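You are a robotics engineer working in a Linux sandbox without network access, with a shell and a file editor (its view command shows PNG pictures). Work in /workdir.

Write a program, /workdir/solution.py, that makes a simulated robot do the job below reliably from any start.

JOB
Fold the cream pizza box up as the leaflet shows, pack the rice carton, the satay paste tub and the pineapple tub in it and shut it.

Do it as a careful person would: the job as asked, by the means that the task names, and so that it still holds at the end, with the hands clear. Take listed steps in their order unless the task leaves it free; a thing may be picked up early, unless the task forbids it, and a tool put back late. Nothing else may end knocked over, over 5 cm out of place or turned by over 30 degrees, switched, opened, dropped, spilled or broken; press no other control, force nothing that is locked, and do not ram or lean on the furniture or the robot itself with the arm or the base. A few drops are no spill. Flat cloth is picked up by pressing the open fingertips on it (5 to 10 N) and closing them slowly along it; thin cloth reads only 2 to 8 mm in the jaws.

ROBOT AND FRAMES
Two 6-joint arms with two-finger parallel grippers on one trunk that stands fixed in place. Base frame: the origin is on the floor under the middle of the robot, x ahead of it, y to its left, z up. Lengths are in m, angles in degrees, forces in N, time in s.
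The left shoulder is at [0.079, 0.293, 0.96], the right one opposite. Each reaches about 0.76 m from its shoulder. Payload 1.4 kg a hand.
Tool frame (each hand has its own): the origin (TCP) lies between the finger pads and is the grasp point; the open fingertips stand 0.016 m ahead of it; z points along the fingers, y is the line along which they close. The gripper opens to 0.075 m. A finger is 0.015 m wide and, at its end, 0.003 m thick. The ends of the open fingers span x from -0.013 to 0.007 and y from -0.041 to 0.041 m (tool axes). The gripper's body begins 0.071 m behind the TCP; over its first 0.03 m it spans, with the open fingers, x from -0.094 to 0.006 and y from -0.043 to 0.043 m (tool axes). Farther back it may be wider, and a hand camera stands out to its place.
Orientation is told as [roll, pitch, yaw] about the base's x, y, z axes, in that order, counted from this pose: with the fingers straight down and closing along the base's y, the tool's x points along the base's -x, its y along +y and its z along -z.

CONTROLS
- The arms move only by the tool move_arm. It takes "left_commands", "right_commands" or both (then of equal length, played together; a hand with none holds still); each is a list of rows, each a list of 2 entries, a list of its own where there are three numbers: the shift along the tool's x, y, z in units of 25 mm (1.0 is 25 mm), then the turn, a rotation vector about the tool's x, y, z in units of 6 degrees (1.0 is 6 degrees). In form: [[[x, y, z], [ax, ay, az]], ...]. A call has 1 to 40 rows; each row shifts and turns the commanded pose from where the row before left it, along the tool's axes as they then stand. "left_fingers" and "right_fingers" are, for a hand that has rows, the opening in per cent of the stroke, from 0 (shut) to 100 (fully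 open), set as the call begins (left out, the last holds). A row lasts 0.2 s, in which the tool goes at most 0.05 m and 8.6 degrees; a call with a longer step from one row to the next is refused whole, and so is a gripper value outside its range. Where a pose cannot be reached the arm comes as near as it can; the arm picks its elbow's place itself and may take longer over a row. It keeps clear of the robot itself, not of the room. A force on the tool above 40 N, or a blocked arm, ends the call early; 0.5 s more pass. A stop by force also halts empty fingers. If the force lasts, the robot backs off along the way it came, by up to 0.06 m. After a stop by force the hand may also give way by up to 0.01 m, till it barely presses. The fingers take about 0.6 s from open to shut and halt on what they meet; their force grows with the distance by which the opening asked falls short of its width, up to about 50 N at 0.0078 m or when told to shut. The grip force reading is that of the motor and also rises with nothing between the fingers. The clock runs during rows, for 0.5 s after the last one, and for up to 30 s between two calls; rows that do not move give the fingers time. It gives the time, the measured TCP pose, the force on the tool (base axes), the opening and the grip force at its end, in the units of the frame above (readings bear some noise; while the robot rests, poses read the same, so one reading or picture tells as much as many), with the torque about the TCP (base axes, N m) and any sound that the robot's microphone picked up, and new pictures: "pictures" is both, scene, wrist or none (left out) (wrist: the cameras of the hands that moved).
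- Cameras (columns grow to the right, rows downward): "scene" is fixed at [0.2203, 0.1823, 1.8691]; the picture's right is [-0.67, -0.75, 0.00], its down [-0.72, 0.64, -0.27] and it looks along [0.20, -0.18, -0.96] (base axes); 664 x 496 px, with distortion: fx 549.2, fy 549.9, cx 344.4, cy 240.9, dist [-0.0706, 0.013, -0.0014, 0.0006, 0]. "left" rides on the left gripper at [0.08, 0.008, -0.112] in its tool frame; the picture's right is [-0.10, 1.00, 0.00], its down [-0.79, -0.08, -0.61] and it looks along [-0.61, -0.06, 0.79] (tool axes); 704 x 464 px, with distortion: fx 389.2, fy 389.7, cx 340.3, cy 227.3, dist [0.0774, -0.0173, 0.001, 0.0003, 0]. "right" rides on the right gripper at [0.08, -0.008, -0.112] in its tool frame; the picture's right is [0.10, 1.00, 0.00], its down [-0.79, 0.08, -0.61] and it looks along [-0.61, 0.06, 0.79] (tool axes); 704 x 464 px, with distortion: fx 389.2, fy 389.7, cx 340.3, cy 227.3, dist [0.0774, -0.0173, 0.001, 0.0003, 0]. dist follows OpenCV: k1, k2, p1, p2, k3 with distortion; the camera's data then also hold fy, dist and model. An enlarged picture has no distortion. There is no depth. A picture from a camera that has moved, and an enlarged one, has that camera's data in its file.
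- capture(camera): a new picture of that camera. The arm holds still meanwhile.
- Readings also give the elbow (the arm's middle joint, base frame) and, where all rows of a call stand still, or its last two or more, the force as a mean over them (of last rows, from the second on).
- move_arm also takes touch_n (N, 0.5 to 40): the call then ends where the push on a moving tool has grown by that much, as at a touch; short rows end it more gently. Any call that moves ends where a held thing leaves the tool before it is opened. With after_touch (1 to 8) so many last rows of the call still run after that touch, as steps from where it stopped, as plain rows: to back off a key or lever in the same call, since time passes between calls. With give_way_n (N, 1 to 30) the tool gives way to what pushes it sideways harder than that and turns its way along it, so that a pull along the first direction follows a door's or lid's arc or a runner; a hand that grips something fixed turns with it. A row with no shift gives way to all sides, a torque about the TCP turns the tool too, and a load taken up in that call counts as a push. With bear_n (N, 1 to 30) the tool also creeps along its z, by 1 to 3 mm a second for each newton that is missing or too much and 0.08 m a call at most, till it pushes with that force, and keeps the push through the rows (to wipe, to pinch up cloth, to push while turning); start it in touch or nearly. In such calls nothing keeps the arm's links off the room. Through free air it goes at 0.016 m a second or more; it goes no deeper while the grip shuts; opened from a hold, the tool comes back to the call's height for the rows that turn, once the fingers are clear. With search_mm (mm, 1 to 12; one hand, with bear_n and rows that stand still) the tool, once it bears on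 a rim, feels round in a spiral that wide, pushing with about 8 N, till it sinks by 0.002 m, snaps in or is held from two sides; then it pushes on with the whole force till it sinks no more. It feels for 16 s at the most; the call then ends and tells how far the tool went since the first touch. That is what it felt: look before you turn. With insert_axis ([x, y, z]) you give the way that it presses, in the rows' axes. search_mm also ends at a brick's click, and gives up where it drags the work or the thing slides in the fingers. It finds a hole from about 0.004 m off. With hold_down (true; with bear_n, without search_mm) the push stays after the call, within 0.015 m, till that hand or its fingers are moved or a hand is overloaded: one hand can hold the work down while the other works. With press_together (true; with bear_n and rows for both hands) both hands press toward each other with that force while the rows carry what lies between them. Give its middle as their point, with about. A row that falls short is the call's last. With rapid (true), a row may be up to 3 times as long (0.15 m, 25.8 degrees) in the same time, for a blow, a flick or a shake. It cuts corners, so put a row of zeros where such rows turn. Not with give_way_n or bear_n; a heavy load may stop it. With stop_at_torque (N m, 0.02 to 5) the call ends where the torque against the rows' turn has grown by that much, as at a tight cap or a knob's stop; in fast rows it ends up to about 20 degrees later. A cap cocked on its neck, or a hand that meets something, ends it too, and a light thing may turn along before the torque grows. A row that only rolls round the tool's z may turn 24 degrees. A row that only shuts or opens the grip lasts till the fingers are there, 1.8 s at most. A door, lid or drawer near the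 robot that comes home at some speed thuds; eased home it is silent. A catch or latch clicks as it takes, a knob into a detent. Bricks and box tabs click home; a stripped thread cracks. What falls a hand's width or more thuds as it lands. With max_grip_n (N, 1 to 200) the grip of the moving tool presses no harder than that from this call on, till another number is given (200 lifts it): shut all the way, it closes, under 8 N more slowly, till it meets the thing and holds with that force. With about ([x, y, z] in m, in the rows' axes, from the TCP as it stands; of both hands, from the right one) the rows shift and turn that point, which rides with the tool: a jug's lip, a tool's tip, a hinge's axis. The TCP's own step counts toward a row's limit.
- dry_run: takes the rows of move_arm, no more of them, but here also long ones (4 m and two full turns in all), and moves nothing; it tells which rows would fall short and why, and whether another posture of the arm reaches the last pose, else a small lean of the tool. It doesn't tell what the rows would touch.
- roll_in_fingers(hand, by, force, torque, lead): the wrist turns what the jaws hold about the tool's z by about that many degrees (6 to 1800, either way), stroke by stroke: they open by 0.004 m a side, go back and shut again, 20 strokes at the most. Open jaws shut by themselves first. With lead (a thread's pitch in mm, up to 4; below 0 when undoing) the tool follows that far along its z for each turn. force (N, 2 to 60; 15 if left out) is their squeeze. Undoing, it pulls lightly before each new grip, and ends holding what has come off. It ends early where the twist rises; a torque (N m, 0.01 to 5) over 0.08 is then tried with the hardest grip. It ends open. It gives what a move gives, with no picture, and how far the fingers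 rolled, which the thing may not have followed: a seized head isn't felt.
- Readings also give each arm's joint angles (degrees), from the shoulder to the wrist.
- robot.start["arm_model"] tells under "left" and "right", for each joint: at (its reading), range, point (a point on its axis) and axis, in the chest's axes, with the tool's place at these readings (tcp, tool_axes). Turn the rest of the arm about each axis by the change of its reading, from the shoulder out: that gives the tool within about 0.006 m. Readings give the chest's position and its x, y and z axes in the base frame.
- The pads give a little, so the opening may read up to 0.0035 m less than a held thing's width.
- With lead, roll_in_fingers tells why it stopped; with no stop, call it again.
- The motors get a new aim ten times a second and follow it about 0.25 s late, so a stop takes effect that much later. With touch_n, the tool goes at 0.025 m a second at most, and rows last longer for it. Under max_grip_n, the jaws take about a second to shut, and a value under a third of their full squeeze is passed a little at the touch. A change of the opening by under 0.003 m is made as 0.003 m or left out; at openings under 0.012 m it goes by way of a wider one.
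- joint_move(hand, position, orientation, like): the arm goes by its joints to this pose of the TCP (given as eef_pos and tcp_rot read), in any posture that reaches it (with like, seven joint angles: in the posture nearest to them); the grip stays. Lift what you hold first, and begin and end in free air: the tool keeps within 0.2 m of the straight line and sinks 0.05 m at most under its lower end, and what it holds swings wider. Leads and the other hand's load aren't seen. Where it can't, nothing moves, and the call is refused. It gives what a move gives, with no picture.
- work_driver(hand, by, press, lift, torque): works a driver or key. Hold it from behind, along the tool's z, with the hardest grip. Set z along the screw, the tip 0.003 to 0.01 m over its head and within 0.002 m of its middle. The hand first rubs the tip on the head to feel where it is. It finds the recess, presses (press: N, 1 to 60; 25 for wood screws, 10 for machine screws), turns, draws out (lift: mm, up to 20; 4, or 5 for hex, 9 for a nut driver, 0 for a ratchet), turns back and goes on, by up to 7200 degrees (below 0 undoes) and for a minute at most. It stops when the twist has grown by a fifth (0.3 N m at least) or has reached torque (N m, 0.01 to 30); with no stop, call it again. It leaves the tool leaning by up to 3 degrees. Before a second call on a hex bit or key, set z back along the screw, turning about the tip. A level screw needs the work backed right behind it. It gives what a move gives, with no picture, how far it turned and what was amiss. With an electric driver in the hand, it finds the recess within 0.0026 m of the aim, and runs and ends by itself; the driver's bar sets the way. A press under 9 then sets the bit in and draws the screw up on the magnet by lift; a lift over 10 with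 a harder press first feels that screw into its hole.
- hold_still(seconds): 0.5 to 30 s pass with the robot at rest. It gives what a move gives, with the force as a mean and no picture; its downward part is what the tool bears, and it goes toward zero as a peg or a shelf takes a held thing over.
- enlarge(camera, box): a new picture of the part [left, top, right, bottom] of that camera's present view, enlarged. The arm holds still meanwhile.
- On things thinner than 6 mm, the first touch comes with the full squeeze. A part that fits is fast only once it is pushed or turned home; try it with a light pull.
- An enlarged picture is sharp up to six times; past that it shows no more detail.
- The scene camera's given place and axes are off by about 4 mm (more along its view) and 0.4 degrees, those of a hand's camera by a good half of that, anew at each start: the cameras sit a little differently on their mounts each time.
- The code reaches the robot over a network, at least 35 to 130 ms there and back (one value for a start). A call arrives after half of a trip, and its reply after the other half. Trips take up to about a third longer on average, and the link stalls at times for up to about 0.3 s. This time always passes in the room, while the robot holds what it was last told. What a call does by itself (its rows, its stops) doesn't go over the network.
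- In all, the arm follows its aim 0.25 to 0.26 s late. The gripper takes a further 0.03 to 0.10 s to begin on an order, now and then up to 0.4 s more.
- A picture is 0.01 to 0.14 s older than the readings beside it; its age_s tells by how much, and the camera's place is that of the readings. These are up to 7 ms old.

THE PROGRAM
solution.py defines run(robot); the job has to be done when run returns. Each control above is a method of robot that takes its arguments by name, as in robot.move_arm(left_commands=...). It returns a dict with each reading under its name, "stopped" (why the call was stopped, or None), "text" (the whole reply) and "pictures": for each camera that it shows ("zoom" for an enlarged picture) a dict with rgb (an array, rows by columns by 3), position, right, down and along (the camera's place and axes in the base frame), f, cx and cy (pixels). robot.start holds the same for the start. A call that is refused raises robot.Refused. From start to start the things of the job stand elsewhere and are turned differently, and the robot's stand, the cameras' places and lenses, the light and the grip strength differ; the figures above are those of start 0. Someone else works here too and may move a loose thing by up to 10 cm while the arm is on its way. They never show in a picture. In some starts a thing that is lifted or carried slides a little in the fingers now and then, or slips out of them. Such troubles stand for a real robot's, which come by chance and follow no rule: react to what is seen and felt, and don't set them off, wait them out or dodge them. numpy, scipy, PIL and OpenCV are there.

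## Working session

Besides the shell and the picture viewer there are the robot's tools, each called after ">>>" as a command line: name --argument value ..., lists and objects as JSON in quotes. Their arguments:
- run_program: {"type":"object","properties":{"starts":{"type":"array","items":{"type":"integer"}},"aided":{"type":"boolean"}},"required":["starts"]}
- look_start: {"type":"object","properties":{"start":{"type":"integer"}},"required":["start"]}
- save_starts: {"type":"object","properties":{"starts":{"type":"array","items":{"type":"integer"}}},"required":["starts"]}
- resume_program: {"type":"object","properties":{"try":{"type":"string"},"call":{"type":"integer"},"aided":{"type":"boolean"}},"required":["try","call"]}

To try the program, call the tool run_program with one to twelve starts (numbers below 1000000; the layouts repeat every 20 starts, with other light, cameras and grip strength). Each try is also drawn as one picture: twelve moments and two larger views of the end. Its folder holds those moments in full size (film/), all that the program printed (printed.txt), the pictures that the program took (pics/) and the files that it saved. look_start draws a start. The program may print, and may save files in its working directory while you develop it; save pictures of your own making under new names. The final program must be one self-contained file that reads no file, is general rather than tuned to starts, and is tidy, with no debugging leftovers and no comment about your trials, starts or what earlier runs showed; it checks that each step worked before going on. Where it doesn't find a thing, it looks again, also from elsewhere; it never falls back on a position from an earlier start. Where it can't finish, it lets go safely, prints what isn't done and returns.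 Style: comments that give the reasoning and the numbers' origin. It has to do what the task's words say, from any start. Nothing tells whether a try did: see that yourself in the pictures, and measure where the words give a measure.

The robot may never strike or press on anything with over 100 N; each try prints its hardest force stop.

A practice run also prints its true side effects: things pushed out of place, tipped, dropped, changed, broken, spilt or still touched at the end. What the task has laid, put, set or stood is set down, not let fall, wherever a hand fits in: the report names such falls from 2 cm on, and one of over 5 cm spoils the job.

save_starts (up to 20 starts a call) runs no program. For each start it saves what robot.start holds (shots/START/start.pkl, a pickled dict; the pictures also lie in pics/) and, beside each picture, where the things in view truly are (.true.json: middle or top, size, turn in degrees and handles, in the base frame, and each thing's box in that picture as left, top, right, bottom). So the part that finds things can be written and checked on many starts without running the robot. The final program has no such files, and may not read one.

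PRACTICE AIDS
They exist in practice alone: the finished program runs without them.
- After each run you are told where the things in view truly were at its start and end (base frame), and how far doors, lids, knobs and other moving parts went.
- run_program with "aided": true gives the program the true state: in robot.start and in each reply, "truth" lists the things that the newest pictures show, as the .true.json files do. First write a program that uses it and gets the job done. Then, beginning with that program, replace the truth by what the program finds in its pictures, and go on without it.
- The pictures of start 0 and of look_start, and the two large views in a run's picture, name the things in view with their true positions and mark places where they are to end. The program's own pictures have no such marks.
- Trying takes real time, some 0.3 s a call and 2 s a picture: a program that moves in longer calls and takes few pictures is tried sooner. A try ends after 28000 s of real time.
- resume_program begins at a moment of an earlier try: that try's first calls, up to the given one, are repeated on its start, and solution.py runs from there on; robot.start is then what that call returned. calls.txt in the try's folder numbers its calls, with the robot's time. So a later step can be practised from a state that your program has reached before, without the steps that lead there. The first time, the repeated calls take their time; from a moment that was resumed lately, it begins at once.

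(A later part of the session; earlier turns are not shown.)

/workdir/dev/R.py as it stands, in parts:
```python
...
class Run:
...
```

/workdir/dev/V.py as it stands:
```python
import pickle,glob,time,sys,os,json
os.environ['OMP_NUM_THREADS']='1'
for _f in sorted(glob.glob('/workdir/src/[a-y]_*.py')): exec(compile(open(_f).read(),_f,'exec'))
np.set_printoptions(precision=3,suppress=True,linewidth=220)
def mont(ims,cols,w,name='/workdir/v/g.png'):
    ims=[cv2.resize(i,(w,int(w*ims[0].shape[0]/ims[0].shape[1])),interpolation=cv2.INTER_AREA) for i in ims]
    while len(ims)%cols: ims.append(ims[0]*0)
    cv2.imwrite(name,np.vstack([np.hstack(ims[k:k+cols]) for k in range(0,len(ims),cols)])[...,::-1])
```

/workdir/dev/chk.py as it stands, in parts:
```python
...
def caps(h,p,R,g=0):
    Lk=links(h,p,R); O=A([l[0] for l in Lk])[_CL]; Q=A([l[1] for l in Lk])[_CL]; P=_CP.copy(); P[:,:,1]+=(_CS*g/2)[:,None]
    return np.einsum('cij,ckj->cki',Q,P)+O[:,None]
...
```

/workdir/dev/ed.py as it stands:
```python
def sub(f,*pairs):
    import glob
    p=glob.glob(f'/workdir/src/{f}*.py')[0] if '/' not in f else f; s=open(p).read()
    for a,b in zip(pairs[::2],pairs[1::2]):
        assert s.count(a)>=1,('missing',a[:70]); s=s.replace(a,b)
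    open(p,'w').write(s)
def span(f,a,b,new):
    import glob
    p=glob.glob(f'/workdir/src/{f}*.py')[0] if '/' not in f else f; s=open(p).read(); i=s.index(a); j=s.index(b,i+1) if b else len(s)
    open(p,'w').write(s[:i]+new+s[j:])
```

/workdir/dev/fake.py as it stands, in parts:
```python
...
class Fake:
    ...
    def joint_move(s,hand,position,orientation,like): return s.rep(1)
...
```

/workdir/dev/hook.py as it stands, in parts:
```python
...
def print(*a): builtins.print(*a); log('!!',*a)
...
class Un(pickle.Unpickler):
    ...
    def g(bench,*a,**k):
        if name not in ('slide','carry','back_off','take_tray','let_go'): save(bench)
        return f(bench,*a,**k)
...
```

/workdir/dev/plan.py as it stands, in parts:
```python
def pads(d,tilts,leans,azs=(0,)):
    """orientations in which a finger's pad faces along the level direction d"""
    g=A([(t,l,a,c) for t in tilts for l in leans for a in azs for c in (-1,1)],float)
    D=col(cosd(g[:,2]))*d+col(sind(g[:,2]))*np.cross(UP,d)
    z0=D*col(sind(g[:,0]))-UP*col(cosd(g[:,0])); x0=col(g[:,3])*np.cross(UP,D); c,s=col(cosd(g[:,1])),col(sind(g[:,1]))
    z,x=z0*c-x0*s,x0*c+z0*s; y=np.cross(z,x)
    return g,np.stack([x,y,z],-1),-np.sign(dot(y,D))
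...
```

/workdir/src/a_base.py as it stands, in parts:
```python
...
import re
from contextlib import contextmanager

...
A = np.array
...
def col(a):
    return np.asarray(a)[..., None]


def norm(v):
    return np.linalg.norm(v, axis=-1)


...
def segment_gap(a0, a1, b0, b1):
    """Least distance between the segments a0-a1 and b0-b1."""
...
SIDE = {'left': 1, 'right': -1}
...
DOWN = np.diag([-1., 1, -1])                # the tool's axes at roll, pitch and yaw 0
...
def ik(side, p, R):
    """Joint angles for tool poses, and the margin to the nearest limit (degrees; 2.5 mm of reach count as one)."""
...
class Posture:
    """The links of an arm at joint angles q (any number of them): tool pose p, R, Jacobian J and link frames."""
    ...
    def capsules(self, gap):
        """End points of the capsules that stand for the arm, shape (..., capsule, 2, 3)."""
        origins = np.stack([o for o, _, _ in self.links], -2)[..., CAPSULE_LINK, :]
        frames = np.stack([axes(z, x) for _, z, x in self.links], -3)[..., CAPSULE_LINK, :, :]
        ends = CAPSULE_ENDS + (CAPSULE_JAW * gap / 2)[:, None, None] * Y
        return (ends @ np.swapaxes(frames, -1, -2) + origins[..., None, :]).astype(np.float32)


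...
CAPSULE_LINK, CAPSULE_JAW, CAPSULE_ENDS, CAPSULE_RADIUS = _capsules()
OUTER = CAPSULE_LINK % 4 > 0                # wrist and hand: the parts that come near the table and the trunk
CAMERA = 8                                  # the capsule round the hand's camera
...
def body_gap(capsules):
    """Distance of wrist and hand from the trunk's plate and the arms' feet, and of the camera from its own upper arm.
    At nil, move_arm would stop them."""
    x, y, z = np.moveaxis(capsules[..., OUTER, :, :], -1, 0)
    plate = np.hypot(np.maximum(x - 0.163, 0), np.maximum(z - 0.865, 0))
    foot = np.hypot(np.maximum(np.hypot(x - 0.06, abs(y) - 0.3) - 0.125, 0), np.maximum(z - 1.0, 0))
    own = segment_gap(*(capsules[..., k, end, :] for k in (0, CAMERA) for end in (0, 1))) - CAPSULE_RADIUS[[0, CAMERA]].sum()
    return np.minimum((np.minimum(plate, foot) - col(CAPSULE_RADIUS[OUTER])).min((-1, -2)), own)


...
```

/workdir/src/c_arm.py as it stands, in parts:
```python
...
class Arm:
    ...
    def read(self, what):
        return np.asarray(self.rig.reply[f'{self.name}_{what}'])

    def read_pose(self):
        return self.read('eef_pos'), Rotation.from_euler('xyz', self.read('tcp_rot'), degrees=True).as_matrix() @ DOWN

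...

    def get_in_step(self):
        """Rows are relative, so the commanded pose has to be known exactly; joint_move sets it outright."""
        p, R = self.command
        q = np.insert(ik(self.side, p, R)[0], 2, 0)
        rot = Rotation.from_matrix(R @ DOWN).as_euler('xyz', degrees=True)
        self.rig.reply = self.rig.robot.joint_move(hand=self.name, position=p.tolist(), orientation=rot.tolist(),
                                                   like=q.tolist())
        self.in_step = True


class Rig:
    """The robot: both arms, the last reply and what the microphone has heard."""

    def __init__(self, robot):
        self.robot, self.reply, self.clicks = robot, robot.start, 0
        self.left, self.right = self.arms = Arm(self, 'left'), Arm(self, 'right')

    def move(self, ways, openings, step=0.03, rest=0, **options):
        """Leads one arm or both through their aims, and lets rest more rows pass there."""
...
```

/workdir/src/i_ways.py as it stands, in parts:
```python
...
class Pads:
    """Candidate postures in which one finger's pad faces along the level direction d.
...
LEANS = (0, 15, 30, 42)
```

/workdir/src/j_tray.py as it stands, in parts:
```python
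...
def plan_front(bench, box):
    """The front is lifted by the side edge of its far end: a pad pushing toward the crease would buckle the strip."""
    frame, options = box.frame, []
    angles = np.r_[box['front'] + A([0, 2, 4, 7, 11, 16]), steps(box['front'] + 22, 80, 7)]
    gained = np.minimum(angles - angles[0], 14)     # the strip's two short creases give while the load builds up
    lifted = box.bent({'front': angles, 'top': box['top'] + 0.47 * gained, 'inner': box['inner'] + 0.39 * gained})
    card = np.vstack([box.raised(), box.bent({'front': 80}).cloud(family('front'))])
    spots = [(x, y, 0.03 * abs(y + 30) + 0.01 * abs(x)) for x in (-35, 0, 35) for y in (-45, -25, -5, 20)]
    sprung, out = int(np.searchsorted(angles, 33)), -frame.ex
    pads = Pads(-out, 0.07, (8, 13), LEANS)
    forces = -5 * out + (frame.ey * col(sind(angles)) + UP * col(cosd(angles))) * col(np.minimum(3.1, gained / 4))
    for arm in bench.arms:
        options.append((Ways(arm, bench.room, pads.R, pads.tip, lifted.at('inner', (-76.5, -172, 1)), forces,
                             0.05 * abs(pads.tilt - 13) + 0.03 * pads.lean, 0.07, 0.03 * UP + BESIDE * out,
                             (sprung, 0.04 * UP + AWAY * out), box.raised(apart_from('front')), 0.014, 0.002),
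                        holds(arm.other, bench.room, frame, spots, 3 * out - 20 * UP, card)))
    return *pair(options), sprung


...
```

```bash
cd /workdir; cat dev/ed.py; python3 - <<'E'
exec(open('/workdir/dev/ed.py').read())
sub('j_',"pads = Pads(-out, 0.07, (8, 13), LEANS)","pads = Pads(-out, 0.07, (18,), (30, 20, 40))    # like this a corner of the pad bites into the edge",
"0.05 * abs(pads.tilt - 13) + 0.03 * pads.lean, 0.07,","0.2 * abs(pads.lean - 30), 0.07,")
E
python3 - <<'E'
exec(open('/workdir/dev/R.py').read())
np.set_printoptions(precision=3,suppress=True,linewidth=200)
r=Run('065_start5')
m=[m for m in r.recs if m['kind']=='move'][-1]; print(m['call'],m['tag'],[l for l in m['text'].splitlines() if 'short' in l or 'body' in l])
for n,way in m['poses'].items():
    side=SIDE[n]; P=A([p for p,R in way]); R=A([R for p,R in way]); q,mg=ik(side,P,R); caps=Posture(side,q).capsules(.075); g=body_gap(caps)
    for k in range(24,len(P)): print(k+1,P[k],R[k][:,2],q[k].round(),round(float(g[k]),3))
    k=30; print(np.c_[CAPSULE_LINK,caps[k].reshape(-1,6)][:11])
print([l for l in m['text'].splitlines() if 'joint angles' in l or 'eef' in l])
E
tail -5 runs/065_start5/log.txt | cut -c1-300
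```

```text
def sub(f,*pairs):
    import glob
    p=glob.glob(f'/workdir/src/{f}*.py')[0] if '/' not in f else f; s=open(p).read()
    for a,b in zip(pairs[::2],pairs[1::2]):
        assert s.count(a)>=1,('missing',a[:70]); s=s.replace(a,b)
    open(p,'w').write(s)
def span(f,a,b,new):
    import glob
    p=glob.glob(f'/workdir/src/{f}*.py')[0] if '/' not in f else f; s=open(p).read(); i=s.index(a); j=s.index(b,i+1) if b else len(s)
    open(p,'w').write(s[:i]+new+s[j:])
15 get_bearings/calibrate/calibrate/tour/visit/go/play ["left hand out of reach, approached as far as the arm can: row 31 (row 31: the arm would meet the robot's body; short by 0.01 m and 6.0 degrees)"]
25 [0.241 0.088 1.012] [ 0.843 -0.092 -0.53 ] [ 85. -13. 134.  41. 146. -71.] 0.072
26 [0.232 0.083 1.011] [ 0.856 -0.118 -0.503] [ 88. -13. 136.  41. 148. -75.] 0.072
27 [0.222 0.077 1.01 ] [ 0.868 -0.146 -0.475] [ 91. -13. 138.  40. 151. -80.] 0.066
28 [0.212 0.072 1.01 ] [ 0.878 -0.176 -0.445] [ 94. -13. 140.  39. 153. -84.] 0.058
29 [0.201 0.067 1.009] [ 0.886 -0.209 -0.415] [ 97. -13. 142.  38. 155. -89.] 0.05
30 [0.19  0.063 1.008] [ 0.891 -0.245 -0.383] [100. -13. 143.  38. 157. -94.] 0.043
31 [0.178 0.06  1.007] [ 0.893 -0.283 -0.35 ] [103. -13. 145.  37. 159. -98.] 0.035
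[[ 4.     0.055  0.281  0.96   0.069  0.338  1.217]
 [ 0.     0.031  0.328  1.247  0.03   0.144  1.127]
 [ 0.     0.007  0.117  1.092  0.026  0.112  1.098]
 [ 1.     0.036  0.109  1.078  0.003  0.101  1.051]
 [ 1.    -0.002  0.04   1.039  0.016  0.117  1.025]
 [ 2.     0.014  0.109  1.024  0.068  0.092  1.003]
 [ 3.     0.09   0.131  0.997  0.065  0.047  1.002]
 [ 3.     0.051  0.098  1.034  0.101  0.089  1.122]
 [ 3.     0.11   0.087  1.126  0.102  0.09   1.141]
 [ 3.     0.085  0.131  0.948  0.059  0.043  0.953]
 [ 3.     0.121  0.125  1.027  0.096  0.038  1.032]]
['left_eef_pos: [0.1878, 0.0628, 1.0071]', 'left_joint angles: [100.9, -12.8, 0.0, 143.6, 37.7, 157.1, -93.9]', 'right_eef_pos: [0.2516, -0.4088, 0.9901]', 'right_joint angles: [-29.5, -15.3, 0.0, 114.7, 65.9, 90.2, 0.3]']
Refused: it found no way there; nothing moved

[16 27] END real 22 cpu 4 mem 170 true [ 0.455  0.017 31.     0.   ] 
```

```bash
cd /workdir; python3 - <<'E'
exec(open('/workdir/dev/ed.py').read())
span('c_','    def get_in_step','class Rig','''    def get_in_step(self):
        """Rows are relative, so the commanded pose has to be known exactly; joint_move sets it outright."""
        self.command = p, R = self.read_pose()
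        q = np.insert(ik(self.side, p, R)[0], 2, 0)
        rot = Rotation.from_matrix(R @ DOWN).as_euler('xyz', degrees=True)
        with suppress(self.rig.robot.Refused):      # too near the robot's body: it is tried again on the next way
            self.rig.reply = self.rig.robot.joint_move(hand=self.name, position=p.tolist(), orientation=rot.tolist(),
                                                       like=q.tolist())
            self.in_step = True


''')
sub('a_','from contextlib import contextmanager','from contextlib import contextmanager, suppress',
'''    own = segment_gap(*(capsules[..., k, end, :] for k in (0, CAMERA) for end in (0, 1))) - CAPSULE_RADIUS[[0, CAMERA]].sum()
    return np.minimum((np.minimum(plate, foot) - col(CAPSULE_RADIUS[OUTER])).min((-1, -2)), own)''',
'''    chest = norm(np.maximum(np.stack([x - 0.08, abs(y) - 0.2, z - 1.08], -1), 0))
    own = segment_gap(*(capsules[..., k, end, :] for k in (0, CAMERA) for end in (0, 1)))
    return np.minimum((np.min([plate, foot, chest], 0) - col(CAPSULE_RADIUS[OUTER])).min((-1, -2)),
                      own - CAPSULE_RADIUS[[0, CAMERA]].sum())''',
"""Distance of wrist and hand from the trunk's plate and the arms' feet, and of the camera from its own upper arm.
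    At nil, move_arm would stop them.""","""Distance of wrist and hand from the trunk (its plate, the arms' feet and the chest between them), and of the
    camera from its own upper arm. At nil, move_arm would stop them.""")
E
dev/mk cheat=1 from=065_start0:402 film=roll_front,shut
```

```text
2533 lines
```

>>> resume_program --try "065_start0" --call 402 --aided true

```text
start 0: the program ran to its end; ended at 1138 s after 579 calls; force stops 0; side effects: none; picture: runs/069_start0/film.png
truly, at the start (base frame, m): cream pizza box middle [0.525, 0.201, 0.742], turned 5.0 degrees; rice carton middle [0.539, -0.101, 0.764], turned -34.0 degrees; cream pizza box inside top [0.525, 0.203, 0.743], turned 5.0 degrees; satay paste tub middle [0.441, -0.244, 0.765], turned -34.0 degrees; pineapple tub middle [0.489, -0.174, 0.765], turned -34.0 degrees; cream pizza box left side middle [0.422, 0.191, 0.742], turned to -0.0 degrees (shut 90.0, open 0.0); cream pizza box left front ear middle [0.432, 0.08, 0.742], turned to 0.0 degrees (shut 90.0, open 0.0); cream pizza box left back ear middle [0.412, 0.3, 0.742], turned to -0.0 degrees (shut 90.0, open 0.0); cream pizza box front wall middle [0.535, 0.092, 0.742], turned to -0.0 degrees (shut 90.0, open 0.0); cream pizza box back wall middle [0.515, 0.31, 0.742], turned to -0.0 degrees (shut 90.0, open 0.0); cream pizza box wall top middle [0.538, 0.066, 0.742], turned to 0.0 degrees (shut 90.0, open 0.0); cream pizza box left lid wing middle [0.411, 0.408, 0.741], turned to 0.0 degrees (shut 90.0, open 0.0); cream pizza box inner wall middle [0.54, 0.041, 0.742], turned to 0.0 degrees (shut 90.0, open 0.0); cream pizza box lid middle [0.506, 0.413, 0.741], turned to 0.0 degrees (shut 90.0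, open 0.0); cream pizza box right side middle [0.629, 0.211, 0.742], turned to -0.0 degrees (shut 90.0, open 0.0); cream pizza box right front ear middle [0.639, 0.099, 0.742], turned to 0.0 degrees (shut 90.0, open 0.0)
truly, at the end (base frame, m): cream pizza box middle [0.402, 0.093, 0.741], turned -7.0 degrees; rice carton middle [0.539, -0.101, 0.764], turned -34.0 degrees; cream pizza box inside top [0.402, 0.095, 0.743], turned -7.0 degrees; satay paste tub middle [0.441, -0.244, 0.765], turned -34.0 degrees; pineapple tub middle [0.489, -0.174, 0.765], turned -34.0 degrees; cream pizza box right back ear middle [0.477, 0.167, 0.771], turned to 91.2 degrees (shut 90.0, open 0.0); cream pizza box left back ear middle [0.354, 0.191, 0.767], turned to 71.8 degrees (shut 90.0, open 0.0); cream pizza box back wall middle [0.416, 0.202, 0.742], turned to 0.6 degrees (shut 90.0, open 0.0); cream pizza box lid middle [0.429, 0.305, 0.742], turned to -0.8 degrees (shut 90.0, open 0.0); cream pizza box left side middle [0.319, 0.104, 0.764], turned to 83.0 degrees (shut 90.0, open 0.0); cream pizza box right side middle [0.49, 0.082, 0.763], turned to 71.4 degrees (shut 90.0, open 0.0); cream pizza box right lid wing middle [0.523, 0.296, 0.742], turned to 0.8 degrees (shut 90.0, open 0.0); cream pizza box left lid wing middle [0.335, 0.32, 0.742], turned to 0.8 degrees (shut 90.0, open 0.0); cream pizza box wall top middle [0.386, -0.033, 0.75], turned to 154.6 degrees (shut 90.0, open 0.0); cream pizza box right front ear middle [0.453, 0.002, 0.772], turned to 88.2 degrees (shut 90.0, open 0.0); cream pizza box front wall middle [0.389, -0.015, 0.745], turned to 9.4 degrees (shut 90.0, open 0.0)
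truly, parts that move: cream pizza box left side turns from 90 (shut) to 0 (open) degrees: -0 at the start, -0 to 91.3 on the way, 83 at the end; cream pizza box left front ear turns from 90 (shut) to 0 (open) degrees: 0 at the start, 0 to 121.3 on the way, 116.2 at the end; cream pizza box left back ear turns from 90 (shut) to 0 (open) degrees: -0 at the start, -0 to 89.1 on the way, 71.8 at the end; cream pizza box front wall turns from 90 (shut) to 0 (open) degrees: -0 at the start, -0 to 94.1 on the way, 9.4 at the end; cream pizza box back wall turns from 90 (shut) to 0 (open) degrees: -0 at the start, -0 to 1.3 on the way, 0.6 at the end; cream pizza box wall top turns from 90 (shut) to 0 (open) degrees: 0 at the start, -0.4 to 154.7 on the way, 154.6 at the end; cream pizza box left lid wing turns from 90 (shut) to 0 (open) degrees: 0 at the start, 0 to 1.2 on the way, 0.8 at the end; cream pizza box inner wall turns from 90 (shut) to 0 (open) degrees: 0 at the start, 0 to 25.7 on the way, 23.2 at the end
```

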